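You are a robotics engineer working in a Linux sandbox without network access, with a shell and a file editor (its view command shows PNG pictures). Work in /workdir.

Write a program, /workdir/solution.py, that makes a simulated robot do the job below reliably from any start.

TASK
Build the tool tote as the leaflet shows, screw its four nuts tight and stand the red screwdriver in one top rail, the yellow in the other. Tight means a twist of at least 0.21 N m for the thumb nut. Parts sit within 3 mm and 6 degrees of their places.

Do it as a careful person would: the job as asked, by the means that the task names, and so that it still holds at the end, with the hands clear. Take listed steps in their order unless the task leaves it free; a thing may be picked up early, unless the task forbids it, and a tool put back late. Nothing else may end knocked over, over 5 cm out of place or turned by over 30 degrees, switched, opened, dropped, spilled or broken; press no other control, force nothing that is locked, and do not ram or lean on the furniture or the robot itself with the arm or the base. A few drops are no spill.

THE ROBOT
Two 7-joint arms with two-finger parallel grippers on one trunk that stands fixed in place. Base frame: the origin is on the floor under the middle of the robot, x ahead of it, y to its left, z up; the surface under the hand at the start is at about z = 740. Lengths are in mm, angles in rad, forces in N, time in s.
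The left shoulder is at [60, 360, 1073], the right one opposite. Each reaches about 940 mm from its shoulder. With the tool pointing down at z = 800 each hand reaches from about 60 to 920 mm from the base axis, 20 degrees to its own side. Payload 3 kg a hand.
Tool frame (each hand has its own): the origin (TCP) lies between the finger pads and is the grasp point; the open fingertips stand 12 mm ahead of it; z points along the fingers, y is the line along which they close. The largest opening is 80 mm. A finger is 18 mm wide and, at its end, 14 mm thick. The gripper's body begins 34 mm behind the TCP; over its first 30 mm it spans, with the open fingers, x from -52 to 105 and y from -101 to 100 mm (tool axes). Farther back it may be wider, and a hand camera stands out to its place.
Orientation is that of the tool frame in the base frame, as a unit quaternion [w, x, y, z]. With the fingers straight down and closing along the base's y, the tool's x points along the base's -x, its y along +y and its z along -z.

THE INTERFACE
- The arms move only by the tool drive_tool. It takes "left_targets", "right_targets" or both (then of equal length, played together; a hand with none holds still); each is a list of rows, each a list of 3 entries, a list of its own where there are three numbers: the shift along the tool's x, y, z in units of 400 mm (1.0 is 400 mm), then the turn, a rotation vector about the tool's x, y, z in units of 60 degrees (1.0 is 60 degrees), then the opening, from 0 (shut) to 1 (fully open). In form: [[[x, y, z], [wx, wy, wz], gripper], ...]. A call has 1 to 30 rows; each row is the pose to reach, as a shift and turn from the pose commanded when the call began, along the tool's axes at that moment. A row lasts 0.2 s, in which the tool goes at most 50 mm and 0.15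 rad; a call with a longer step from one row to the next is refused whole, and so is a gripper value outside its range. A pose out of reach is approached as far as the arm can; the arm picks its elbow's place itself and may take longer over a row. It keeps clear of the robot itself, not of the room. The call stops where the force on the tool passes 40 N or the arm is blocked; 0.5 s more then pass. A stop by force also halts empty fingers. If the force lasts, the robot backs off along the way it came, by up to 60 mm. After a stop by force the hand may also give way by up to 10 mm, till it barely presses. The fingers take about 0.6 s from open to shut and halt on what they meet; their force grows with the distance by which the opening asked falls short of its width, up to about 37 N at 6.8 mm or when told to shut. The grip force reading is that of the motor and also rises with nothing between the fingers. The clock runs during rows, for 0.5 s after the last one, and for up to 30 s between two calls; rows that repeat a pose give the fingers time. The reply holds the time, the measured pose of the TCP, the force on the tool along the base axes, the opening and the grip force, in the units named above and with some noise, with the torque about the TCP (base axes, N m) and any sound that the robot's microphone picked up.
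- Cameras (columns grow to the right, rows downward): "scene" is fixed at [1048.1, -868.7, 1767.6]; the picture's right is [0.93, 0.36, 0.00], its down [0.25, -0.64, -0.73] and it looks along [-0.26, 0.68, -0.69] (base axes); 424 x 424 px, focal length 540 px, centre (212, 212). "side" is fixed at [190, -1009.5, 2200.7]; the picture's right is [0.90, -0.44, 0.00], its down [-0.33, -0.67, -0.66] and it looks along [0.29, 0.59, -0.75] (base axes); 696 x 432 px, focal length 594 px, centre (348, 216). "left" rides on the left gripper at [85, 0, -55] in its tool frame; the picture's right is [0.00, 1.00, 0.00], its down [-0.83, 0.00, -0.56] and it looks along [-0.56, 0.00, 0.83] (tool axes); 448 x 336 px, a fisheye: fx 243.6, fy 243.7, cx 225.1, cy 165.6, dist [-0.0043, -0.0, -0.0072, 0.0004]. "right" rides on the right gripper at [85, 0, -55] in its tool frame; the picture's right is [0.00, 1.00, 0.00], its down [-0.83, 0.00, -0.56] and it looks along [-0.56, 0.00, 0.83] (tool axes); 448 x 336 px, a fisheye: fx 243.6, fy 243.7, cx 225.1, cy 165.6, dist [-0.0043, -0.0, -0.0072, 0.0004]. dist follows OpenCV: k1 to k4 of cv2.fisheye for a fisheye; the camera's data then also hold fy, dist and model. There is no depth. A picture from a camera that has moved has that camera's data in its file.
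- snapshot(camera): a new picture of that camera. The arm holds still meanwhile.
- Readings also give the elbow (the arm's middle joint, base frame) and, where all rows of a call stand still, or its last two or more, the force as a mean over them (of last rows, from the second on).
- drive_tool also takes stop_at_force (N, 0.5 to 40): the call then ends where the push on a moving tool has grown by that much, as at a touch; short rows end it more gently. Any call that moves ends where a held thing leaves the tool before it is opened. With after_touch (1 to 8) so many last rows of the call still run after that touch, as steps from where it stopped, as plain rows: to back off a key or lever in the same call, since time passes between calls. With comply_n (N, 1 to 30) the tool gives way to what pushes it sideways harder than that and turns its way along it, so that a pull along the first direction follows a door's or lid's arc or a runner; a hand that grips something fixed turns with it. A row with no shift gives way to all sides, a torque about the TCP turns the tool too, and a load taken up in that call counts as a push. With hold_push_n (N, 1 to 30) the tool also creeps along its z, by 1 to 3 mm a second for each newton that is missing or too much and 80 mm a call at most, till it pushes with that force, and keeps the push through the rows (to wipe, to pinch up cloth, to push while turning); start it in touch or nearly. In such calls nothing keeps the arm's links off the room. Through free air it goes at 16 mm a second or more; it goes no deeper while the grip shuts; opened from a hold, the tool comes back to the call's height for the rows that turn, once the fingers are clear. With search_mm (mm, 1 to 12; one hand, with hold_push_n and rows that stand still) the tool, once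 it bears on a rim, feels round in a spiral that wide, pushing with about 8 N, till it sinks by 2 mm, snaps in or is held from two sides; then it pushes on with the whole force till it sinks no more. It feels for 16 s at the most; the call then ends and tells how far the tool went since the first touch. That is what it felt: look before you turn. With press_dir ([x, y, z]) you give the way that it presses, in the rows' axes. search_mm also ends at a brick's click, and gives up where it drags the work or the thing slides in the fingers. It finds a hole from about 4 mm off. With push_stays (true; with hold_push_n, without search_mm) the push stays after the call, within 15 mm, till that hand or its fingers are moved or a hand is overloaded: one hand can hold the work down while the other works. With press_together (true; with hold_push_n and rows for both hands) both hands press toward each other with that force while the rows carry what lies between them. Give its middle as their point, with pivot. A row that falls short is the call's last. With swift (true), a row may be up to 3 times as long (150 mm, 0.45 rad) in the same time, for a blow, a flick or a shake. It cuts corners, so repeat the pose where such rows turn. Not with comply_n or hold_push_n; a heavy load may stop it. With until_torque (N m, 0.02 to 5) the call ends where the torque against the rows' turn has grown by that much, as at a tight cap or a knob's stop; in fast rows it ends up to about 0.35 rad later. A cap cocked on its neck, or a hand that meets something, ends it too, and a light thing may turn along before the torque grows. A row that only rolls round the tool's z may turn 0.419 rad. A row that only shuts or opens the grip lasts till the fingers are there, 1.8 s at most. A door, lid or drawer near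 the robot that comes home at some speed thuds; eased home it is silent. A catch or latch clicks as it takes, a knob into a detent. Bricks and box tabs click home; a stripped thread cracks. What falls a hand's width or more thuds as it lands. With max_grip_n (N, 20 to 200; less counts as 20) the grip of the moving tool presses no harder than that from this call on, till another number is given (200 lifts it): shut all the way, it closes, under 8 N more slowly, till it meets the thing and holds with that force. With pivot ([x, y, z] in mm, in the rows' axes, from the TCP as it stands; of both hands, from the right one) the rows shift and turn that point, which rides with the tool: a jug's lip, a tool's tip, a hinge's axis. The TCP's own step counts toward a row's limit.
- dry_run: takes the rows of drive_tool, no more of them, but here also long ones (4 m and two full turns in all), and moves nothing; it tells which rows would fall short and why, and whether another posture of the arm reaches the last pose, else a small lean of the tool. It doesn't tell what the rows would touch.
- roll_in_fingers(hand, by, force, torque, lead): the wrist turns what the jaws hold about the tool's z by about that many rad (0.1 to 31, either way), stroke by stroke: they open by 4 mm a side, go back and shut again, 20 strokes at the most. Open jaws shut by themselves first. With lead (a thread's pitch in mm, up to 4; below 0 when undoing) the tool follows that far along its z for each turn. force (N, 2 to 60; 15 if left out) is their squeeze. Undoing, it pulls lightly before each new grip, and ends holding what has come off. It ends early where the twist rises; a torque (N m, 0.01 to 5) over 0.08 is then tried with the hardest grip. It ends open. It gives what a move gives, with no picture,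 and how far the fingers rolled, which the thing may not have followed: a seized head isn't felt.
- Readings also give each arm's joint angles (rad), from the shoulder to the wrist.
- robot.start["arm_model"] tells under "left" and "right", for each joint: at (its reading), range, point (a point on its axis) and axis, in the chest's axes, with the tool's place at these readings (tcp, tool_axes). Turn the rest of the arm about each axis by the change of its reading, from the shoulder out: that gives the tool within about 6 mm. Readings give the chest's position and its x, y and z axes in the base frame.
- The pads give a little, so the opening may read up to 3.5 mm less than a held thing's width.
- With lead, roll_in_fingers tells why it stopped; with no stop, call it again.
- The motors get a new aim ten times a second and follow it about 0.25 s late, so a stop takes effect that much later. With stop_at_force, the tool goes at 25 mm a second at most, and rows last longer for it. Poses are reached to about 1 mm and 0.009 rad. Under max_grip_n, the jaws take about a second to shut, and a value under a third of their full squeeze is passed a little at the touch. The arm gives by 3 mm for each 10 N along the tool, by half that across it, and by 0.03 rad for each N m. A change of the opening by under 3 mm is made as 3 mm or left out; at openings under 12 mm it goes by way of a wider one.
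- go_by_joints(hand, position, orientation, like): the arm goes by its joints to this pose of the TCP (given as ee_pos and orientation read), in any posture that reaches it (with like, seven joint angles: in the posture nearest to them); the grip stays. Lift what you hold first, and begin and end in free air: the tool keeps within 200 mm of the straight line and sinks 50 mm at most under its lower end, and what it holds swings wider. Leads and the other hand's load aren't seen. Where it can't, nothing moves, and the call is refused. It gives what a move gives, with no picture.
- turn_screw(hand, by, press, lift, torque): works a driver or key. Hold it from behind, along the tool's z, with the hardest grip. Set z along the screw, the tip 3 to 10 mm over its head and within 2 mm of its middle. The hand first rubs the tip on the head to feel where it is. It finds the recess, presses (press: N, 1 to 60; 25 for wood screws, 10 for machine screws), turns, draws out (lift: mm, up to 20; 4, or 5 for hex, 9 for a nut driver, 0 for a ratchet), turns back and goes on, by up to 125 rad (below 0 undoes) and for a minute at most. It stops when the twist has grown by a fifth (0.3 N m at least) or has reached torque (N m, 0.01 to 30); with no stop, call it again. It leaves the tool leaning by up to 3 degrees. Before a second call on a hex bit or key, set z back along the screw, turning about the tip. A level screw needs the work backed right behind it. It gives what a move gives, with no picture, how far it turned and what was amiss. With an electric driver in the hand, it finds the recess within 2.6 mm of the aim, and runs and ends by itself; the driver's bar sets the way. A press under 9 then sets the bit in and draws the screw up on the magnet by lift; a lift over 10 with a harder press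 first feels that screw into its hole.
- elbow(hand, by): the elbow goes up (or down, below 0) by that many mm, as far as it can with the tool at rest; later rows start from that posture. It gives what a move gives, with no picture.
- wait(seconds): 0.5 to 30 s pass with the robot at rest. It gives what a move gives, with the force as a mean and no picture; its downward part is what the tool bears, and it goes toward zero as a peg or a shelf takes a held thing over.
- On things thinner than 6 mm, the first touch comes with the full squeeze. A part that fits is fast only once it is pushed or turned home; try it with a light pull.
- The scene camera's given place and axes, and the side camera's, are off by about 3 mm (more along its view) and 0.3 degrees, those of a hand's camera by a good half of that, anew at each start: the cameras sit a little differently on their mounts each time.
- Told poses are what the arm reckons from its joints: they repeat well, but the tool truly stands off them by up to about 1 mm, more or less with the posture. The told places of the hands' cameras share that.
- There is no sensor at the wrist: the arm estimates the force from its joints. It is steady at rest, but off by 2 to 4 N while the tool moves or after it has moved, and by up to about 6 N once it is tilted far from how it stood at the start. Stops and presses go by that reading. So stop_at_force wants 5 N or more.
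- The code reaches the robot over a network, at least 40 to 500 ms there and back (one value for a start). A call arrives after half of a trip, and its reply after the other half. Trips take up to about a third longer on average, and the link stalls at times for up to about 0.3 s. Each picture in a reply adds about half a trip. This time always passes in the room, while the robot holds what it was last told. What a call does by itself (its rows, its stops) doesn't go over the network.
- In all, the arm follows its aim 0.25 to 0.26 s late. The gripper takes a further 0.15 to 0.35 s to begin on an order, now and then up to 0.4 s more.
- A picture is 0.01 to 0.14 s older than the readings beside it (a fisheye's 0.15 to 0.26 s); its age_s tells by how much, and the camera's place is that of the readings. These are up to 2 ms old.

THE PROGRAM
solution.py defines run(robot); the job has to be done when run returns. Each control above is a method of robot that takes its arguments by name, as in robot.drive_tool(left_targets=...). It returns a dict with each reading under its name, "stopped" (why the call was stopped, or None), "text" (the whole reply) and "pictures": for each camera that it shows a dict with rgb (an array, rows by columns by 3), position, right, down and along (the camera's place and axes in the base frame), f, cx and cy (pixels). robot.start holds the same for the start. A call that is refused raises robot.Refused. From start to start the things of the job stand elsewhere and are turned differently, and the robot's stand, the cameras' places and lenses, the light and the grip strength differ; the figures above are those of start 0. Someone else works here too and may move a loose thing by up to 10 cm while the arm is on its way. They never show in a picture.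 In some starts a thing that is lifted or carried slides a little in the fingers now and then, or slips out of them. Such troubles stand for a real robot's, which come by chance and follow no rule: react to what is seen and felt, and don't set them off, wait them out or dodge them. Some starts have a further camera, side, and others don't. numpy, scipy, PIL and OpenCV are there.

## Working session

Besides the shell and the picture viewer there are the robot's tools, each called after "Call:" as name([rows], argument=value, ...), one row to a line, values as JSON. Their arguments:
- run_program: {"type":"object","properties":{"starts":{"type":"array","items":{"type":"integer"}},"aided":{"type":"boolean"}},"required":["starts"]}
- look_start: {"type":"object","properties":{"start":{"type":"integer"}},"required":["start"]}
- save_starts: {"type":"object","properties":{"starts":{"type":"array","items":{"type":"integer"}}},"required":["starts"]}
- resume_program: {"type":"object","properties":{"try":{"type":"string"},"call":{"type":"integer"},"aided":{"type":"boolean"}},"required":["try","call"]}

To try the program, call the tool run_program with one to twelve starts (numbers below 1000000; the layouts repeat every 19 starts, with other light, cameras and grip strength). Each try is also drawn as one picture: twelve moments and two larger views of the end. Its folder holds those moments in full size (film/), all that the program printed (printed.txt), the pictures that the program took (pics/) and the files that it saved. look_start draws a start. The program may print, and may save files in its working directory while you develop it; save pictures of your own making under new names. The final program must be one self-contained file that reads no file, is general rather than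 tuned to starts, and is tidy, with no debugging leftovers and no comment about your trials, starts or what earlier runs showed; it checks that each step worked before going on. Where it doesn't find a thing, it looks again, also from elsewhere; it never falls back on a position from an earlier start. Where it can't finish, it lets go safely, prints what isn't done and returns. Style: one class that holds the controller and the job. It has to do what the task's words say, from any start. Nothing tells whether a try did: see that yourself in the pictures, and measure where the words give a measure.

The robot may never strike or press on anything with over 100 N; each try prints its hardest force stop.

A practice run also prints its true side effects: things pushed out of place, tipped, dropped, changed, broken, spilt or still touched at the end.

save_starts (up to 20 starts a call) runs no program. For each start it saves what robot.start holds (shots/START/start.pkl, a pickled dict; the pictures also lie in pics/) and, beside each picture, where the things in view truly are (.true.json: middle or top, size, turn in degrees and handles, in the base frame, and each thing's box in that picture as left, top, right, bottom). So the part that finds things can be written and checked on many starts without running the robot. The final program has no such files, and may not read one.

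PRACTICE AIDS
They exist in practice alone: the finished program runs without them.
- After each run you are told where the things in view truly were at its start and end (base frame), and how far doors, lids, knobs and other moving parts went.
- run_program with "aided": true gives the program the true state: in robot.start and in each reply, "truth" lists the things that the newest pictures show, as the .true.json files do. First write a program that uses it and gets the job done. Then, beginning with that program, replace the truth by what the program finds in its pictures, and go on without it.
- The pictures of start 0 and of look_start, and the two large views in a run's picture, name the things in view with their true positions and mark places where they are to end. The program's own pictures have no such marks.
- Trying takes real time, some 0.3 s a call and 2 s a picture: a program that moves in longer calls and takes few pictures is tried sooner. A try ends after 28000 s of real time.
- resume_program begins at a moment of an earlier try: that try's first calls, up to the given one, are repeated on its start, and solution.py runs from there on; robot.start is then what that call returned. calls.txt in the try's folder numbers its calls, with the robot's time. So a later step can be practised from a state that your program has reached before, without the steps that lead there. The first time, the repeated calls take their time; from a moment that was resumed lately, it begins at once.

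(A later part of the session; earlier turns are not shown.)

```bash
cd /workdir && wc -l src/* && cat mk.sh
```

```text
   200 src/10_geometry.py
   225 src/20_parts.py
   166 src/30_vision.py
   104 src/35_find.py
    86 src/40_paths.py
   192 src/50_arms.py
   313 src/55_look.py
   223 src/60_plan.py
   270 src/65_handle.py
    91 src/70_nuts.py
   137 src/80_job.py
    25 src/dev.txt
  2032 total
#!/bin/bash
# mk.sh [tail]  -> dev build with src/dev.txt + tail ; mk.sh final -> clean build
cd /workdir
if [ "$1" = final ]; then cat src/*.py > solution.py; else cat src/*.py src/dev.txt $1 > solution.py; fi
python -m py_compile solution.py && wc -l solution.py
```

```bash
cd /workdir && cat src/10_geometry* src/20_parts*
```

```text
"""Build the tool tote of the leaflet with two arms and their hand cameras.

Lengths are in mm and angles in degrees unless named otherwise. A pose is a 4 x 4 matrix.
Parts are found in plan views made from the hand cameras' pictures; their exact poses come from
fitting the edges of small solid models to the pictures.
"""
import itertools
import math
from collections import namedtuple
from types import SimpleNamespace

import cv2
import numpy as np
from scipy.optimize import least_squares
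from scipy.spatial import cKDTree
from scipy.spatial.transform import Rotation

# ---------------------------------------------------------------- poses

UP = np.array([0.0, 0.0, 1.0])
NOTHING = np.zeros((0, 3))


def pose(x=0.0, y=0.0, z=0.0, yaw=0.0):
    c, s = np.cos(np.radians(yaw)), np.sin(np.radians(yaw))
    return np.array([[c, -s, 0, x], [s, c, 0, y], [0, 0, 1, z], [0, 0, 0, 1.0]])


def twist(x):
    """The pose for a shift and a rotation vector, six numbers in all."""
    T = np.eye(4)
    T[:3, :3] = cv2.Rodrigues(np.radians(np.asarray(x[3:6], float)))[0]
    T[:3, 3] = x[:3]
    return T


def untwist(T):
    return np.r_[T[:3, 3], Rotation.from_matrix(T[:3, :3]).as_rotvec(degrees=True)]


def inv(T):
    out = np.eye(4)
    out[:3, :3] = T[:3, :3].T
    out[:3, 3] = -T[:3, :3].T @ T[:3, 3]
    return out


def carry(T, points):
    return np.asarray(points, float) @ T[:3, :3].T + T[:3, 3]


def raised(T, dz):
    return pose(z=dz) @ T


def yaw_of(T):
    return np.degrees(np.arctan2(T[1, 0], T[0, 0]))


def tilt_of(T):
    return np.degrees(np.arccos(np.clip(T[2, 2], -1, 1)))


def wrap(angle, period=360.0):
    return (angle + period / 2) % period - period / 2


def apart(A, B):
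    return float(np.hypot(*(A[:2, 3] - B[:2, 3])))


def apart3(A, B):
    return float(np.linalg.norm(A[:3, 3] - B[:3, 3]))


def upright(T):
    return pose(*T[:3, 3], yaw_of(T))


def fallen(T):
    return tilt_of(T) > 7


def stance(T):
    """A part's pose without the slight lean that it has in a slot or that a picture gives it."""
    return T if fallen(T) else upright(T)


def unit(v):
    return v / (np.linalg.norm(v, axis=-1, keepdims=True) + 1e-12)


def heading(T):
    """The yaw of a tool that points down."""
    return yaw_of(T @ inv(tool((0, 0, 0))))


def tool(point, yaw=0.0, lean=0.0, roll=0.0):
    """A tool pose. At yaw 0 the camera is on the robot's side; lean points the fingers away from it."""
    return pose(*point, yaw) @ twist([0, 0, 0, roll, 0, 0]) @ twist([0, 0, 0, 0, 180 - lean, 0])


# ---------------------------------------------------------------- solid models

# edges: short straight pieces (n, 2, 3); boxes: corners (n, 2, 3); rounds: upright cones (x, y, z0, z1, r0, r1)
Shape = namedtuple("Shape", "edges boxes rounds")


def box(x0, x1, y0, y1, z0, z1):
    return [[x0, y0, z0], [x1, y1, z1]]


def line(a, b, step):
    a, b = np.array(a, float), np.array(b, float)
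    cuts = np.linspace(a, b, max(1, int(round(np.linalg.norm(b - a) / step))) + 1)
    return [[p, q] for p, q in zip(cuts, cuts[1:])]


def outline(corners, z, step):
    return [e for a, b in zip(corners, corners[1:] + corners[:1]) for e in line([*a, z], [*b, z], step)]


def circle(x, y, z, r, n):
    a = np.linspace(0, 2 * np.pi, n + 1)
    r = r * (1 + 1 / np.cos(np.pi / n)) / 2
    ring = np.c_[x + r * np.cos(a), y + r * np.sin(a), np.full(n + 1, z)]
    return [[p, q] for p, q in zip(ring, ring[1:])]


def solid(boxes=(), step=None, edges=(), rounds=()):
    """A shape made of boxes and cones; with step, the boxes' true edges are added to the given ones."""
    boxes = np.array(boxes, float).reshape(-1, 2, 3)
    edges = list(edges)
    for axis in range(3 if step else 0):
        u, v = [a for a in range(3) if a != axis]
        stops = np.unique(boxes[:, :, axis])
        probes = np.zeros((4, 3))
        probes[:, [u, v]] = 0.05 * np.array([[1, 1], [1, -1], [-1, 1], [-1, -1]])
        for a, b, (lo, hi) in itertools.product(np.unique(boxes[:, :, u]), np.unique(boxes[:, :, v]),
                                                zip(stops, stops[1:])):
            ends = np.zeros((2, 3))
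            ends[:, u], ends[:, v], ends[:, axis] = a, b, (lo, hi)
            near = (ends.mean(0) + probes)[:, None]
            if ((near > boxes[:, 0]) & (near < boxes[:, 1])).all(2).any(1).sum() % 2:
                edges += line(*ends, step)
    return Shape(np.array(edges, float).reshape(-1, 2, 3), boxes, np.array(rounds, float).reshape(-1, 6))


def merged(placed):
    """One shape from (shape, pose) pairs whose poses are turned by quarter turns only."""
    rounds = [np.r_[carry(T, [*r[:2], 0])[:2], r[2:4] + T[2, 3], r[4:]] for s, T in placed for r in s.rounds]
    return Shape(np.concatenate([carry(T, s.edges) for s, T in placed]),
                 np.concatenate([np.sort(carry(T, s.boxes), 1) for s, T in placed]),
                 np.array(rounds).reshape(-1, 6))


def distance(shape, points):
    """How far each point is from the shape; 0 inside it."""
    p = points[:, None]
    gap = np.maximum(np.maximum(shape.boxes[:, 0] - p, p - shape.boxes[:, 1]), 0)
    best = np.sqrt((gap ** 2).sum(2)).min(1, initial=1e6)
    for x, y, z0, z1, *radii in shape.rounds:
        side = np.maximum(np.hypot(points[:, 0] - x, points[:, 1] - y) - max(radii), 0)
        best = np.minimum(best, np.hypot(side, np.maximum(np.maximum(z0 - points[:, 2], points[:, 2] - z1), 0)))
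    return best


def screened(shape, eye, points, grow):
    """Which points the shape, grown by a margin, hides from the eye."""
    ray = points - eye
    ray = np.where(np.abs(ray) < 1e-6, 1e-6, ray)
    a = (shape.boxes[:, 0] - grow - eye) / ray[:, None]
    b = (shape.boxes[:, 1] + grow - eye) / ray[:, None]
    enter, leave = np.minimum(a, b).max(2), np.maximum(a, b).min(2)
    hit = ((enter < leave) & (enter < 1) & (leave > 0)).any(1)
    flat = (ray[:, :2] ** 2).sum(1)
    for x, y, z0, z1, *radii in shape.rounds:
        off = eye[:2] - (x, y)
        mid = -(ray[:, :2] @ off) / flat
        room = mid ** 2 - (off @ off - (min(radii) + grow) ** 2) / flat
        half = np.sqrt(np.maximum(room, 0))
        a, b = (z0 - grow - eye[2]) / ray[:, 2], (z1 + grow - eye[2]) / ray[:, 2]
        enter, leave = np.maximum(mid - half, np.minimum(a, b)), np.minimum(mid + half, np.maximum(a, b))
        hit |= (room > 0) & (enter < leave) & (enter < 1) & (leave > 0)
    return hit


def skin(shape, step):
    """Points all over the shape's surface."""
    points = []
    for lo, hi in shape.boxes:
        axes = [np.linspace(a, b, int(np.ceil((b - a) / step)) + 1) for a, b in zip(lo, hi)]
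        grid = np.stack(np.meshgrid(*axes), -1).reshape(-1, 3)
        points.append(grid[((grid == lo) | (grid == hi)).any(1)])
    for x, y, z0, z1, r0, r1 in shape.rounds:
        for z, r in np.linspace((z0, r0), (z1, r1), int(np.ceil((z1 - z0) / step)) + 1):
            points.append(np.array(circle(x, y, z, r, max(6, int(6.3 * r / step))))[:, 0])
    return np.concatenate(points)


# ---------------------------------------------------------------- the parts
# Each part's origin is in the middle of its underside, with x along its length.

TABLE = 740.0
SUNK, DECK, RIM, RAIL_TOP, ROD_TOP = 14.0, 18.0, 88.0, 98.0, 107.0      # heights in the built tote
RODS = [(115.0, 60.0), (-115.0, 60.0), (-115.0, -60.0), (115.0, -60.0)]
NUT_R, NUT_HUB, NUT_H, NUT_GRIP, NUT_GAPE = 13.8, 5.4, 16.0, 15.5, 36.0
THREAD = 6.0                # how far over the rail a nut takes the thread; it sinks by 1 mm a turn


def floor_shape():
    cuts = [(90.9, 5.3), (33.9, 5.3), (33.9, 56.3), (26.1, 56.3), (26.1, 5.3)]
    half = cuts + [(-x, y) for x, y in cuts[::-1]]
    edges = outline(half + [(-x, -y) for x, y in half], DECK, 8)
    edges += outline([(137, 82), (-137, 82), (-137, -82), (137, -82)], DECK, 10)
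    for x, y in RODS:
        edges += outline([(x + a, y + b) for a, b in 15.9 * np.array([(1, 1), (-1, 1), (-1, -1), (1, -1)])], DECK, 8)
    rods = [(x, y, DECK, ROD_TOP, 2.8, 2.8) for x, y in RODS]
    return solid([box(-137, 137, -82, 82, 0, DECK)], None, edges, rods)


def post_shape():
    corners = [box(*sorted((4 * a, 15 * a)), *sorted((4 * b, 15 * b)), 0, 74) for a in (1, -1) for b in (1, -1)]
    return solid(corners + [box(-7, 7, -7, 7, 0, 74)], 6, circle(0, 0, 74, 3.75, 8) + circle(0, 0, 0, 3.75, 8))


def board_shape(thickness, panels):
    """A board whose few edges across its thickness count threefold, as they alone place it when seen edge-on."""
    shape = solid([box(x0, x1, -thickness / 2, thickness / 2, z0, z1) for x0, x1, z0, z1 in panels], 7)
    across = shape.edges[:, 0, 1] != shape.edges[:, 1, 1]
    return shape._replace(edges=np.repeat(shape.edges, np.where(across, 3, 1), 0))


def rail_shape():
    holes = [e for x, y, r in ((60, 11, 4), (-60, 11, 4), (0, -5, 3.75)) for e in circle(x, y, 10, r, 10)]
    return solid([box(-75, 75, -26, 26, 0, 10)], 8, holes)


def nut_shape():
    rims = circle(0, 0, NUT_H, NUT_R, 20) + circle(0, 0, NUT_HUB, NUT_R, 20) + circle(0, 0, NUT_H, 3.05, 10)
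    return solid(edges=rims, rounds=[(0, 0, 0, NUT_HUB, 7, 7), (0, 0, NUT_HUB, NUT_H, NUT_R, NUT_R)])


def driver_shape():
    profile = [(57, 10), (59.5, 12), (63, 12), (72, 9), (86, 13), (123, 13), (134, 8.5)]
    handle = [(0, 0, z0, z1, r0, r1) for (z0, r0), (z1, r1) in zip(profile, profile[1:])]
    rims = circle(0, 0, 134, 8.5, 14) + circle(0, 0, 59.5, 12, 14)
    return solid(edges=rims, rounds=[(0, 0, 0, 57, 3, 3)] + handle)


SHAPES = {
    "floor": floor_shape(),
    "post": post_shape(),
    "long": board_shape(6, [(-107, 107, 0, 70)]),
    "short": board_shape(6, [(-52, 52, 0, 70)]),
    "divider": board_shape(6, [(-55.5, -5.5, 0, 73.5), (5.5, 55.5, 0, 73.5), (-55.5, 55.5, 0, 36.5)]),
    "handle": board_shape(9, [(-90, -34, 0, 73.5), (34, 90, 0, 73.5), (-26, 26, 0, 73.5), (-72, 72, 37, 100),
                              (-60, -43, 90, 148), (43, 60, 90, 148), (-60, 60, 129, 148)]),
    "rail": rail_shape(),
    "nut": nut_shape(),
    "red": driver_shape(),
    "yellow": driver_shape(),
    "rack": solid([box(-136, 136, -145, 145, 0, 22)]),
    "block": solid([box(-65, 65, -20, 20, 0, 44)]),
}
SKINS = {kind: skin(shape, 15 if kind == "rack" else 7) for kind, shape in SHAPES.items()}

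# foot: how high it stands over the table as laid out; level: the height at which it shows in a plan view;
# turn: the angle after which it looks the same (0 if round); width: between the fingers;
# sure: the least rating at which it counts as found in a plan view; seen: the least share of its edges
# that a close picture has to show; entry: how far over its seat it first meets the tote;
# seats: its places in the floor's frame.
Kind = namedtuple("Kind", "name colour foot level turn width sure seen entry seats")
HOLES = [pose(x, 0, RAIL_TOP - 57) for x in (99, -99)]
KINDS = {
    "floor": Kind("floor", "wood", 0, DECK, 180, 0, 0.1, 0.33, 0, [pose()]),
    "post": Kind("corner post", None, 0, 74, 90, 30, 0.09, 0.5, 93, [pose(x, y, SUNK) for x, y in RODS]),
    "short": Kind("short board", "green", 6, 70, 180, 6, 0.1, 0.42, 70, [pose(x, 0, DECK, 90) for x in (115, -115)]),
    "long": Kind("long board", "green", 6, 70, 180, 6, 0.1, 0.42, 70, [pose(0, y, DECK) for y in (60, -60)]),
    "divider": Kind("divider", "wood", 6, 73.5, 180, 6, 0.1, 0.42, 74, [pose(x, 0, SUNK, 90) for x in (30, -30)]),
    "handle": Kind("handle board", "wood", 6, 148, 180, 9, 0.1, 0.42, 74, [pose(0, 0, SUNK)]),
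    "rail": Kind("top rail", "wood", 0, 10, 360, 52, 0.45, 0.55, 19, [pose(104, 0, RIM, -90), pose(-104, 0, RIM, 90)]),
    "nut": Kind("thumb nut", "black", 0, NUT_H, 0, 2 * NUT_R, 0.35, 0.48, 9, [pose(*r, RAIL_TOP) for r in RODS]),
    "red": Kind("red screwdriver", "red", 5, 105, 0, 26, 0.04, 0.3, 57, HOLES[:1]),
    "yellow": Kind("yellow screwdriver", "yellow", 5, 105, 0, 26, 0.04, 0.3, 57, HOLES[1:]),
}
BOARDS, DRIVERS, SMALL = ("short", "long", "divider", "handle"), ("red", "yellow"), ("post", "rail", "nut")
FINISHED = np.concatenate([carry(seat, SKINS[k]) for k in KINDS for seat in KINDS[k].seats if k not in DRIVERS])
IN_RACK = [(kind, pose(x, y, 6)) for kind, x, y in [("short", 70, -126), ("short", -70, -126), ("divider", 72, -63),
                                                    ("divider", -72, -63), ("long", 0, 0), ("long", 0, 63),
                                                    ("handle", 0, 126)]]
FLOOR_RIM = np.array(outline([(137, 82), (-137, 82), (-137, -82), (137, -82)], 0, 15))[:, 0]


def footprint(kind):
    return SKINS[kind][SKINS[kind][:, 2] == 0]


def in_way(route, points):
    """Whether the floor, dragged through these poses, comes close to any of the points."""
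    return any((np.abs(carry(inv(T), points)[:, :2]) < (137 + 22, 82 + 22)).all(1).any() for T in route)


def flipped(kind, T):
    """The part turned upside down where it is."""
    return T @ twist([0, 0, SKINS[kind][:, 2].max(), 0, 180, 0])


def alike(kind, T):
    """The poses that put a part in the same place, the most upright first."""
    both = kind in ("post", "short", "long", "rail")
    return sorted([T, flipped(kind, T)] if both else [T], key=tilt_of)


def rests(kind):
    """The ways in which a part can lie on the table, each with a boxy shape that lies so."""
    shape, found = SHAPES[kind], []
    boxes = [*shape.boxes, *(box(-max(r), max(r), -max(r), max(r), z0, z1) for _, _, z0, z1, *r in shape.rounds)]
    for turn in {"post": [(0, 0), (0, 90)], "rail": [(0, 0), (90, 0)], "nut": [(0, 0), (0, 180), (0, 90)]}.get(
            kind, [(90, 0)] if kind in BOARDS else [(0, 90)]):
        T = twist([0, 0, 0, *turn, 0]).round()
        points = carry(T, SKINS[kind])
        T = pose(*-(points.min(0) + points.max(0))[:2] / 2, -points[:, 2].min()) @ T
        found.append((T, shape if turn in ((0, 0), (0, 180)) else solid(np.sort(carry(T, boxes), 1), 7)))
    return found


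def turns(kind):
    """The turns about its upright that leave a part as it is."""
    return [pose(yaw=a) for a in range(0, 360, KINDS[kind].turn or 15)]


# ---------------------------------------------------------------- the hand, in the tool frame

LENS = np.array([85.0, 0.0, -55.0])
CAMERA = pose(*LENS) @ twist([0, 0, 0, 0, -34.16, 0]) @ pose(yaw=90)
PALM = [box(-24, 24, -102, 102, -66, -34), box(-31, 31, -102, 102, -112, -66), box(-52, -24, -17, 17, -81, -45)]
RIG = solid(PALM + [box(70, 112, -17, 17, -84, -44), box(24, 90, -10, 10, -105, -65), box(-95, 0, -36, 36, -158, -100)],
            rounds=[(0, 0, -260, -100, 48, 48)])
RIG_CORNERS = skin(RIG, 60)


def fingers(opening):
    return [box(-x, x, *sorted((side * (opening / 2 + inner), side * (opening / 2 + outer))), z0, z1)
            for x, inner, outer, z0, z1 in ((9, 0, 14, -6, 12), (10, 6, 21, -20, -6), (11, 8, 26, -34, -20))
            for side in (1, -1)]


def tip_depth(lean):
    """How far the fingertips reach below the TCP."""
    return 12 * np.cos(np.radians(lean)) + 9 * abs(np.sin(np.radians(lean)))


def fingertips(T, opening):
    """The height of the lowest corner of the fingers."""
    return T[2, 3] + 12 * T[2, 2] - 9 * abs(T[2, 0]) - (opening / 2 + 14) * abs(T[2, 1])


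def hand_shape(opening):
    return solid(list(RIG.boxes) + fingers(opening), rounds=RIG.rounds)


def grasps(kind):
    """Ways to hold a part, as (cost, the tool's pose in the part's frame), the cheapest first."""
    holds = {"post": [(0, 66)], "long": [(-45, 62), (-60, 62)], "short": [(0, 62), (-20, 62), (-30, 62)],
             "divider": [(-22, 65.5), (22, 65.5), (-33, 65.5)], "handle": [(-20, 140), (-45, 140), (45, 140)],
             "rail": [(-45, 15), (-60, 15), (60, 15)], "nut": [(0, NUT_GRIP)]}.get(kind, [(0, 113)])
    tilts = (0, 2, -2, 4, -4, 6, -6, 8, -8) if kind == "handle" else (0,)
    found = []
    for (rank, (x, z)), lean, tilt in itertools.product(enumerate(holds), range(-55, 56, 5), tilts):
        grasp = tool((x, 0, max(z, tip_depth(lean) + 3)), 0, lean)
        if distance(RIG, carry(inv(grasp), SKINS[kind])).min() > 3:
            cost = rank + abs(lean) / (5 if lean > 0 else 4) + abs(tilt)
            found += [(cost, twist([0, 0, 0, tilt, 0, 0]) @ pose(yaw=yaw) @ grasp)
                      for yaw in range(0, 360, min(KINDS[kind].turn, 180) or 15)]
    return sorted(found, key=lambda g: g[0])


def side_grasps(kind):
    """Ways to hold a part that has fallen over, leaving room for the other hand to take it the right way."""
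    if kind in BOARDS:
        places = {"long": (20, 45, 70), "short": (38,), "divider": (38,), "handle": ()}[kind]
        return [(abs(lean) / 10, pose(yaw=yaw) @ twist([0, 0, KINDS[kind].level / 2, roll, 0, 0]) @
                 tool((-x, 0, tip_depth(lean) - 1.8), 0, lean))
                for lean in (0, 15, -15, 30) for x in places for roll in (90, -90) for yaw in (0, 180)]
    heights = {"post": (22, 34, 10), "nut": ((NUT_HUB + NUT_H) / 2,), "rail": ()}.get(kind, (88, 63))
    leans = (180, 165, 150, 135, 105, 90, 75) if kind == "nut" else (90, 75, 105, 60, 120)
    return [(rank / 2 + back / 5, pose(yaw=yaw) @ tool((0, 0, z), 0, side * lean) @ pose(z=-back))
            for rank, lean in enumerate(leans) for back in ((3, 9.5) if kind == "nut" else (2.5,)) for z in heights
            for side in (1, -1) for yaw in range(0, 360, KINDS[kind].turn or 15)]


def span(kind, grasp):
    """How thick the part is between the fingers."""
    return KINDS[kind].level if kind in BOARDS and abs(grasp[2, 1]) > 0.7 else KINDS[kind].width


def squared(grasp):
    """A grasp as it is once the pads have tilted the board to lie flat between them."""
    tilt = np.degrees(np.arcsin(grasp[2, 1])) * np.sign(grasp[1, 1]) if abs(grasp[2, 1]) < 0.2 else 0.0
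    return twist([0, 0, 0, -tilt, 0, 0]) @ grasp


GRASPS = {kind: grasps(kind) for kind in KINDS if kind != "floor"}
SIDE_GRASPS = {kind: side_grasps(kind) for kind in GRASPS}
UPRIGHT_ON_NUT = [(cost, grasp) for cost, grasp in GRASPS["nut"] if cost == 0]
AT_BOARD_END = [(lean / 10, pose(yaw=yaw) @ tool((-101, 0, 65), 0, lean)) for lean in (10, 20, 0) for yaw in (0, 180)]
ON_RAIL_TOP = [(abs(lean) / 5, pose(yaw=yaw) @ tool((0, 0, 10 + tip_depth(lean)), 0, lean))
               for lean in sorted(range(-50, 51, 5), key=abs) for yaw in (90, 270)]


def touches(kind):
    """All the ways in which a hand can move a part."""
    return sorted(GRASPS[kind] + SIDE_GRASPS[kind] + (ON_RAIL_TOP if kind == "rail" else []), key=lambda way: way[0])


def lift(kind):
    """How far a part is raised before it is carried off."""
    return 50.0 if kind in DRIVERS else 22.0


def gape(kind, grasp):
    """How far the fingers open to take a part."""
    return min(80.0, span(kind, grasp) + (52.0 if kind == "handle" else 22.0))
```

```bash
cd /workdir && cat src/30_vision* src/35_find* src/40_paths*
```

```text
# ---------------------------------------------------------------- pictures and edge fits

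def make_view(picture, opening, mount):
    """A hand camera's picture with its pose; mount corrects the pose that came with it."""
    told = np.eye(4)
    told[:3, :3] = np.array([picture["right"], picture["down"], picture["along"]], float).T
    told[:3, 3] = picture["position"]
    view = SimpleNamespace(rgb=cv2.GaussianBlur(np.asarray(picture["rgb"], np.float32), (0, 0), 0.6),
                           told=told, pose=told @ mount, tool=told @ inv(CAMERA), hand=solid(PALM + fingers(opening)),
                           focal=np.array([picture["f"], picture["fy"]]), dist=np.array(picture["dist"], float),
                           centre=np.array([picture["cx"], picture["cy"]]))
    view.white = table_colour(view)
    return view


def pixels(view, q):
    """Where points given in the camera's frame lie in its fisheye picture."""
    r = np.hypot(q[..., 0], q[..., 1]) + 1e-9
    t = np.arctan2(r, q[..., 2])
    k, t2 = view.dist, t * t
    bent = t * (1 + t2 * (k[0] + t2 * (k[1] + t2 * (k[2] + t2 * k[3]))))
    return view.centre + view.focal * q[..., :2] * (bent / r)[..., None]


def in_picture(view, uv, margin=4):
    h, w = view.rgb.shape[:2]
    return ((uv > margin) & (uv < (w - 1 - margin, h - 1 - margin))).all(-1) & \
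        (np.linalg.norm(uv - view.centre, axis=-1) < 252 - margin)


def colours(view, uv):
    uv = uv.astype(np.float32)
    flat = uv.reshape(len(uv), -1, 2)
    return cv2.remap(view.rgb, flat, None, cv2.INTER_CUBIC, borderMode=cv2.BORDER_REPLICATE).reshape(*uv.shape[:-1], 3)


def seen_edges(view, shape, T, screens):
    """The edge pieces that the view shows of a shape at T; all poses are in the camera's frame."""
    eye = inv(T)[:3, 3]
    edges = [shape.edges]
    for x, y, z0, z1, r0, r1 in shape.rounds:
        to_eye = eye[:2] - (x, y)
        cosine = (r0 + (r1 - r0) * (eye[2] - z0) / (z1 - z0)) / np.hypot(*to_eye)
        for side in (1, -1) if abs(cosine) < 1 else ():
            a = np.arctan2(to_eye[1], to_eye[0]) + side * np.arccos(cosine)
            ends = [(x + r * np.cos(a), y + r * np.sin(a), z) for z, r in ((z0, r0), (z1, r1))]
            edges.append(np.array(line(*ends, 4)))
    edges = np.concatenate(edges)
    uv = pixels(view, carry(T, edges))
    edges = edges[in_picture(view, uv).all(1) & (np.linalg.norm(uv[:, 1] - uv[:, 0], axis=1) > 1)]
    for other, place, grow in [(shape, T, -0.15)] + screens:
        local = inv(place) @ T
        inner = edges[:, :1] + (edges[:, 1:] - edges[:, :1]) * np.array([[0.1], [0.9]])
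        hidden = screened(other, inv(place)[:3, 3], carry(local, inner).reshape(-1, 3), grow)
        edges = edges[~hidden.reshape(-1, 2).any(1)]
    return edges


def edge_profiles(terms, x, sigma, span):
    """Edge strength across each edge piece, every half pixel, and how the piece moves with x."""
    offsets = np.arange(-2 * span - 1, 2 * span + 2) / 2
    strength, slopes = [], []
    for view, shape, place, screens in terms:
        T = place(x)
        edges = seen_edges(view, shape, T, screens)
        if not len(edges):
            continue
        middle = edges.mean(1)
        run = pixels(view, carry(T, edges[:, :1] + (edges[:, 1:] - edges[:, :1]) * np.linspace(.15, .85, 5)[:, None]))
        across = unit(run[:, -1] - run[:, 0])[:, ::-1] * (1, -1)
        profile = colours(view, run[:, :, None] + offsets[:, None] * across[:, None, None]).mean(1)
        step = np.linalg.norm(profile[:, 2:] - profile[:, :-2], axis=2)
        strength.append(step / np.sqrt(profile.mean((1, 2)).clip(0) + 20)[:, None])
        slope = np.zeros((len(edges), len(x)))
        for i in np.flatnonzero(sigma):
            moved = pixels(view, carry(place(x + 0.01 * np.eye(len(x))[i]), middle))
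            slope[:, i] = 100 * ((moved - run[:, 2]) * across).sum(1)
        slopes.append(slope)
    if not strength:
        return np.zeros((0, len(offsets) - 2)), np.zeros((0, len(x)))
    return np.concatenate(strength), np.concatenate(slopes)


def best_shift(strength, slopes, sigma):
    """The change of the parameters that puts most edge pieces on edges of the picture."""
    rng = np.random.default_rng(0)
    worth = (strength ** 2 / (strength ** 2 + 1)).astype(np.float32)
    last = worth.shape[1] - 1
    rows = np.arange(len(worth))[:, None]
    speed = np.sqrt((slopes ** 2).mean(0)) + 1e-6
    trials = rng.normal(size=(2000, len(sigma))) * sigma
    for blur in (2.0, 1.0, 0.5, 0.3):
        soft = cv2.GaussianBlur(worth, (0, 0), 2 * blur, sigmaY=1e-3)
        at = np.clip(np.rint(2 * slopes @ trials.T + last / 2), 0, last).astype(int)
        score = soft[rows, at].mean(0) - 0.002 * ((trials / (sigma + 1e-9)) ** 2).sum(1)
        best = trials[np.argsort(-score)[:40]]
        spread = np.minimum(0.5 * sigma, 0.8 * blur / speed)
        trials = np.r_[best, np.repeat(best, 25, 0) + rng.normal(size=(1000, len(sigma))) * spread]
    return best[0]


def align(terms, sigma):
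    """Fit parameters of prior spread sigma so that model edges lie on picture edges.

    A term is (view, shape, place, screens), where place(x) is the shape's pose in the camera's frame.
    Gives the parameters, the share of edge pieces that were found, and the spread that is left.
    """
    sigma = np.array(sigma, float)
    x = np.zeros(len(sigma))
    prior = np.diag(1 / (sigma ** 2 + 1e-10))
    strength, slopes = edge_profiles(terms, x, sigma, 1)
    if len(strength) < 6:
        return x, 0.0, sigma
    span = int(np.clip(2.5 * np.percentile(np.linalg.norm(slopes * sigma, axis=1), 90), 3, 40))
    for size, share in ((span, 1.0), (4, min(1.0, 1.5 / span))):
        strength, slopes = edge_profiles(terms, x, sigma, size)
        if len(strength):
            x = x + best_shift(strength, slopes, sigma * share)
    for width in (1.2, 0.8, 0.6):
        strength, slopes = edge_profiles(terms, x, sigma, 3)
        if len(strength) < 6:
            return x, 0.0, sigma
        left, mid, right = strength[:, :-2], strength[:, 1:-1], strength[:, 2:]
        offset = np.arange(-5, 6) / 2 + 0.25 * (left - right) / np.minimum(left + right - 2 * mid, -1e-6)
        peak = np.where((mid >= left) & (mid > right), mid, 0)
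        pick = np.arange(len(peak)), np.argmax(peak * np.exp(-np.minimum((offset / (2 * width)) ** 2, 50)), 1)
        offset, peak = np.where(peak[pick] > 0, offset[pick], 9), peak[pick]
        change = np.zeros(len(x))
        for _ in range(6):
            miss = offset - slopes @ change
            weight = peak ** 2 / (peak ** 2 + 1) / (1 + (miss / width) ** 2) ** 2 / 0.5 ** 2
            normal = slopes.T @ (slopes * weight[:, None]) + prior
            change = np.linalg.solve(normal, slopes.T @ (weight * offset) - prior @ x)
        x = x + change
    found = (np.abs(miss) < 0.8) * peak ** 2 / (peak ** 2 + 0.25)
    return x, float(found.mean()), np.sqrt(np.diag(np.linalg.inv(normal)))


def screens_for(view, others):
    """The view's own hand and the other (shape, pose) pairs as things that hide, in the camera's frame."""
    to_camera = inv(view.pose)
    return [(view.hand, to_camera @ view.tool, 2.0)] + [(shape, to_camera @ T, 0.8) for shape, T in others]


def fit_all(placed, views, sigma, others=(), frame=None):
    """Refine (shape, pose) pairs as one rigid body; sigma is along and about the frame's axes, or the first one's.

    Gives the first one's new pose, the share of edge pieces that were found, and the spread that is left.
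    """
    frame = placed[0][1] if frame is None else frame
    terms = [(v, shape, lambda x, A=inv(v.pose) @ frame, B=inv(frame) @ T: A @ twist(x) @ B,
              screens_for(v, [*others, *placed[:i], *placed[i + 1:]]))
             for v in views for i, (shape, T) in enumerate(placed)]
    x, quality, spread = align(terms, sigma)
    return frame @ twist(x) @ inv(frame) @ placed[0][1], quality, spread


def fit(shape, T, views, sigma, others=(), frame=None):
    return fit_all([(shape, T)], views, sigma, others, frame)


def middle_of(kind, T):
    """A level frame in the middle of a part."""
    return pose(*carry(T, (0, 0, SKINS[kind][:, 2].max() / 2)))


# ---------------------------------------------------------------- finding parts in plan views

CELL = 2.0


def tint(rgb, colour):
    """Where a picture, in which the table is (1, 1, 1), has the colour."""
    r, g, b = np.moveaxis(rgb, -1, 0)
    if colour == "green":
        return g > 1.25 * r
    if colour == "red":
        return r > 2.2 * g
    if colour == "yellow":
        return (g > 2.8 * b) & (g > 0.72 * r)
    if colour == "wood":
        return (r > 1.3 * b) & (r > g) & (r < 2.2 * g)
    return (colour == "black") & (np.maximum(np.abs(r - g), np.abs(b - g)) < 0.1 + 0.1 * g) & (g < 0.55)


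def seen_on(view, points):
    """The colours, with the table as white, that the view shows at a grid of points, and where it sees them."""
    uv = pixels(view, carry(inv(view.pose), points))
    few = points[::4, ::4]
    hidden = screened(view.hand, LENS, carry(inv(view.tool), few.reshape(-1, 3)), 4).reshape(few.shape[:2])
    hidden = np.kron(hidden, np.ones((4, 4), bool))[:uv.shape[0], :uv.shape[1]]
    return colours(view, uv) / view.white, in_picture(view, uv) & ~hidden


def table_colour(view):
    points = np.stack(np.meshgrid(np.arange(540, 920, 8.0), np.arange(-480, 560, 8.0), TABLE), -1)[:, :, 0]
    view.white = 1.0
    rgb, ok = seen_on(view, points)
    rgb = rgb[ok] if ok.sum() > 50 else view.rgb.reshape(-1, 3)
    colourful = np.ptp(rgb, axis=1) / (rgb.sum(1) + 1) - rgb.sum(1) / 8000
    return np.median(rgb[colourful <= np.percentile(colourful, 30)], 0) + 1


def plan_view(views, xs, ys, z, colour):
    """Over a level plane: the edges that the views agree on, as doubled directions, and the colour's share."""
    points = np.stack(np.meshgrid(xs, ys, z, indexing="ij"), -1)[:, :, 0]
    total = np.zeros((len(xs), len(ys), 3), np.float32)
    weights = np.full((len(xs), len(ys), 1), 1e-3, np.float32)
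    for view in views:
        eye = view.pose[:3, 3]
        near = np.ix_(np.abs(xs - eye[0]) < 560, np.abs(ys - eye[1]) < 400)
        if min(points[near].shape[:2]) < 4 or eye[2] < z + 20:
            continue
        rgb, ok = seen_on(view, points[near])
        tone = np.sqrt(rgb.clip(0)).astype(np.float32)
        dx, dy = cv2.Sobel(tone, -1, 0, 1), cv2.Sobel(tone, -1, 1, 0)
        power = (dx ** 2 + dy ** 2).sum(2) + 0.4 ** 2
        field = np.dstack([(dx ** 2 - dy ** 2).sum(2) / power, 2 * (dx * dy).sum(2) / power, tint(rgb, colour)])
        weight = cv2.erode(ok.astype(np.float32), None) * (250 / np.linalg.norm(points[near] - eye, axis=2)) ** 3
        total[near] += field * weight[..., None]
        weights[near] += weight[..., None]
    return cv2.GaussianBlur(total / weights, (0, 0), 0.7)


def stencil(shape, top, yaw, half):
    """What plan_view shows around a shape whose top face lies in the plane."""
    out = np.zeros((2 * half + 1, 2 * half + 1, 3), np.float32)
    edges = carry(pose(yaw=yaw), shape.edges[(np.abs(shape.edges[:, :, 2] - top) < 0.1).all(1)])[:, :, :2]
    run = edges[:, 1] - edges[:, 0]
    angle, length = 2 * np.arctan2(run[:, 0], -run[:, 1]), np.linalg.norm(run, axis=1)
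    for share in np.linspace(0.0625, 0.9375, 8):
        i, j = np.rint((edges[:, 0] + share * run) / CELL + half).astype(int).T
        np.add.at(out[:, :, :2], (i, j), np.c_[np.cos(angle), np.sin(angle)] * length[:, None] / length.sum() / 8)
    cells = CELL * np.arange(-half, half + 1)
    grid = np.stack(np.meshgrid(cells, cells, top - 0.1, indexing="ij"), -1).reshape(-1, 3)
    gap = distance(shape, carry(pose(yaw=-yaw), grid)).reshape(out.shape[:2])
    inside, around = gap == 0, (gap > 3) & (gap < 9)
    out[:, :, 2] = 0.5 * (inside / inside.sum() - around / around.sum())
    return out


def candidates(views, shape, info, area, count):
    """The likeliest (score, pose) pairs for a shape that stands on the table."""
    radius = np.linalg.norm(skin(shape, 7)[:, :2], axis=1).max()
    half = int(radius / CELL) + 6
    xs, ys = (np.arange(lo - half * CELL, hi + half * CELL, CELL) for lo, hi in area)
    field = plan_view(views, xs, ys, TABLE + info.foot + info.level, info.colour)
    best, turn = -9.0, 0.0
    for yaw in np.arange(0, min(info.turn, 180) or 1, max(2.5, 210 / radius)):
        score = cv2.matchTemplate(field, stencil(shape, info.level, yaw, half), cv2.TM_CCORR)
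        best, turn = np.maximum(best, score), np.where(score > best, yaw, turn)
    found = []
    for _ in range(count):
        i, j = np.unravel_index(best.argmax(), best.shape)
        found.append((float(best[i, j]), pose(xs[i + half], ys[j + half], TABLE + info.foot, turn[i, j])))
        cv2.circle(best, (int(j), int(i)), int(min(1.5 * radius, 40) / CELL), -9.0, -1)
    return found


def nearest_views(views, kind, T, count=3):
    """The nearest views that show most of a part at T."""
    points = carry(T, SKINS[kind][::len(SKINS[kind]) // 30 + 1])

    def shown(view):
        free = ~screened(view.hand, LENS, carry(inv(view.tool), points), 2)
        return (free & in_picture(view, pixels(view, carry(inv(view.pose), points)))).mean()

    return sorted([v for v in views if shown(v) > 0.5], key=lambda v: np.linalg.norm(v.pose[:3, 3] - T[:3, 3]))[:count]


# ---------------------------------------------------------------- reach and paths

UPPER_ARM, FOREARM, WRIST_OFFSET, WRIST_TO_TCP = 326.6, 392.8, 88.0, 207.0
WRIST_MIDDLE, WRIST_SWING = 45.0, 164.0     # the last joint's range; its middle is turned toward the other arm


# stretch: the mm that the arm could still go out; turn: the last joint's angle from its middle
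Posture = namedtuple("Posture", "stretch turn wrist outward elbow")


def posture(shoulder, T):
    """How the arm stands, with its elbow up, when the tool is at T."""
    zx, zy, zz = T[:3, 2].tolist()
    flange = x, y, z = (T[:3, 3] - WRIST_TO_TCP * T[:3, 2] - shoulder).tolist()
    pitch, least = 0.0, math.asin(max(zz, -1.0)) + 0.2
    for _ in range(3):
        flat = math.cos(pitch) / math.hypot(x, y)
        along = flat * (x * zx + y * zy) + math.sin(pitch) * zz
        outward = flat * x - along * zx, flat * y - along * zy, math.sin(pitch) - along * zz
        scale = WRIST_OFFSET / math.hypot(*outward)
        x, y, z = (f - scale * o for f, o in zip(flange, outward))
        span = math.hypot(x, y, z)
        dip = math.acos(min(1.0, (FOREARM ** 2 + span ** 2 - UPPER_ARM ** 2) / (2 * FOREARM * span)))
        slope = math.asin(z / span) - dip
        pitch = max(min(slope - 0.21, 0.0), least)
    outward, flat = np.array(outward) * scale / WRIST_OFFSET, math.cos(slope) / math.hypot(x, y)
    last = math.degrees(math.atan2(outward @ T[:3, 1], -outward @ T[:3, 0]))
    wrist = shoulder + (x, y, z)
    return Posture(UPPER_ARM + FOREARM - span, wrap(last - math.copysign(WRIST_MIDDLE, shoulder[1])),
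                   wrist, outward, wrist - FOREARM * np.array([flat * x, flat * y, math.sin(slope)]))


def arm_gap(shoulder, T, points):
    """How close the wrist's housing and the forearm come to the points and the table."""
    arm = posture(shoulder, T)
    axis = np.cross(arm.outward, T[:3, 2])
    points = above(points, arm.wrist[2] - 125) - arm.wrist
    along = points @ axis
    around = np.sqrt(np.maximum((points ** 2).sum(1) - along ** 2, 0))
    gaps = [np.hypot(np.maximum(np.abs(along - 40) - 100, 0), np.maximum(around - 56, 0)).min(initial=99),
            arm.wrist[2] - 56 + min(140 * axis[2], -60 * axis[2]) - TABLE]
    for start in (20 * axis, 90 * axis):
        run = arm.elbow - arm.wrist - start
        share = np.clip((points - start) @ run / (run @ run), 0, 1)
        gaps.append(np.linalg.norm(points - start - share[:, None] * run, axis=1).min(initial=150) - 52)
    return min(gaps) - 4


def heap(*clouds):
    """Point clouds as one, the lowest points first."""
    points = np.concatenate([NOTHING, *clouds])
    return points[np.argsort(points[:, 2])]


def above(points, z):
    return points[np.searchsorted(points[:, 2], z):]


def split(shoulder, T):
    """A tool pose as place, swing from upright, and a yaw that keeps within the last joint's range."""
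    axis = np.cross(-UP, T[:3, 2])
    swing = unit(axis) * np.degrees(np.arctan2(np.linalg.norm(axis), -T[2, 2]))
    arm = T[:3, 3] - WRIST_TO_TCP * T[:3, 2] - shoulder
    about = np.degrees(np.arctan2(arm[1], arm[0])) - np.sign(shoulder[1]) * WRIST_MIDDLE - posture(shoulder, T).turn
    return np.r_[T[:3, 3], swing, about + wrap(heading(twist([0, 0, 0, *-swing]) @ T) - about)]


def nearest_on(path, T):
    """The pose on a path that lies nearest to T."""
    poses = [A @ twist(share * untwist(inv(A) @ B)) for A, B in zip(path, path[1:]) for share in np.linspace(0, 1, 21)]
    return min(poses, key=lambda P: np.linalg.norm(untwist(inv(P) @ T)))


def rolled(T, angle, step):
    """Poses that only roll the tool about the fingers' axis."""
    return [T @ pose(yaw=a) for a in np.linspace(0, angle, int(abs(angle) / step) + 2)[1:]]


def between(shoulder, A, B, step=40.0, turn=7.5):
    """Tool poses from A to B, evenly spaced."""
    a, b = split(shoulder, A), split(shoulder, B)
    change = b - a
    n = int(max(np.linalg.norm(change[:3]) / step, (np.linalg.norm(change[3:6]) + abs(change[6])) / turn)) + 1
    return [twist(x[:6]) @ tool((0, 0, 0), x[6]) for x in np.linspace(a, b, n + 1)[1:]]
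```

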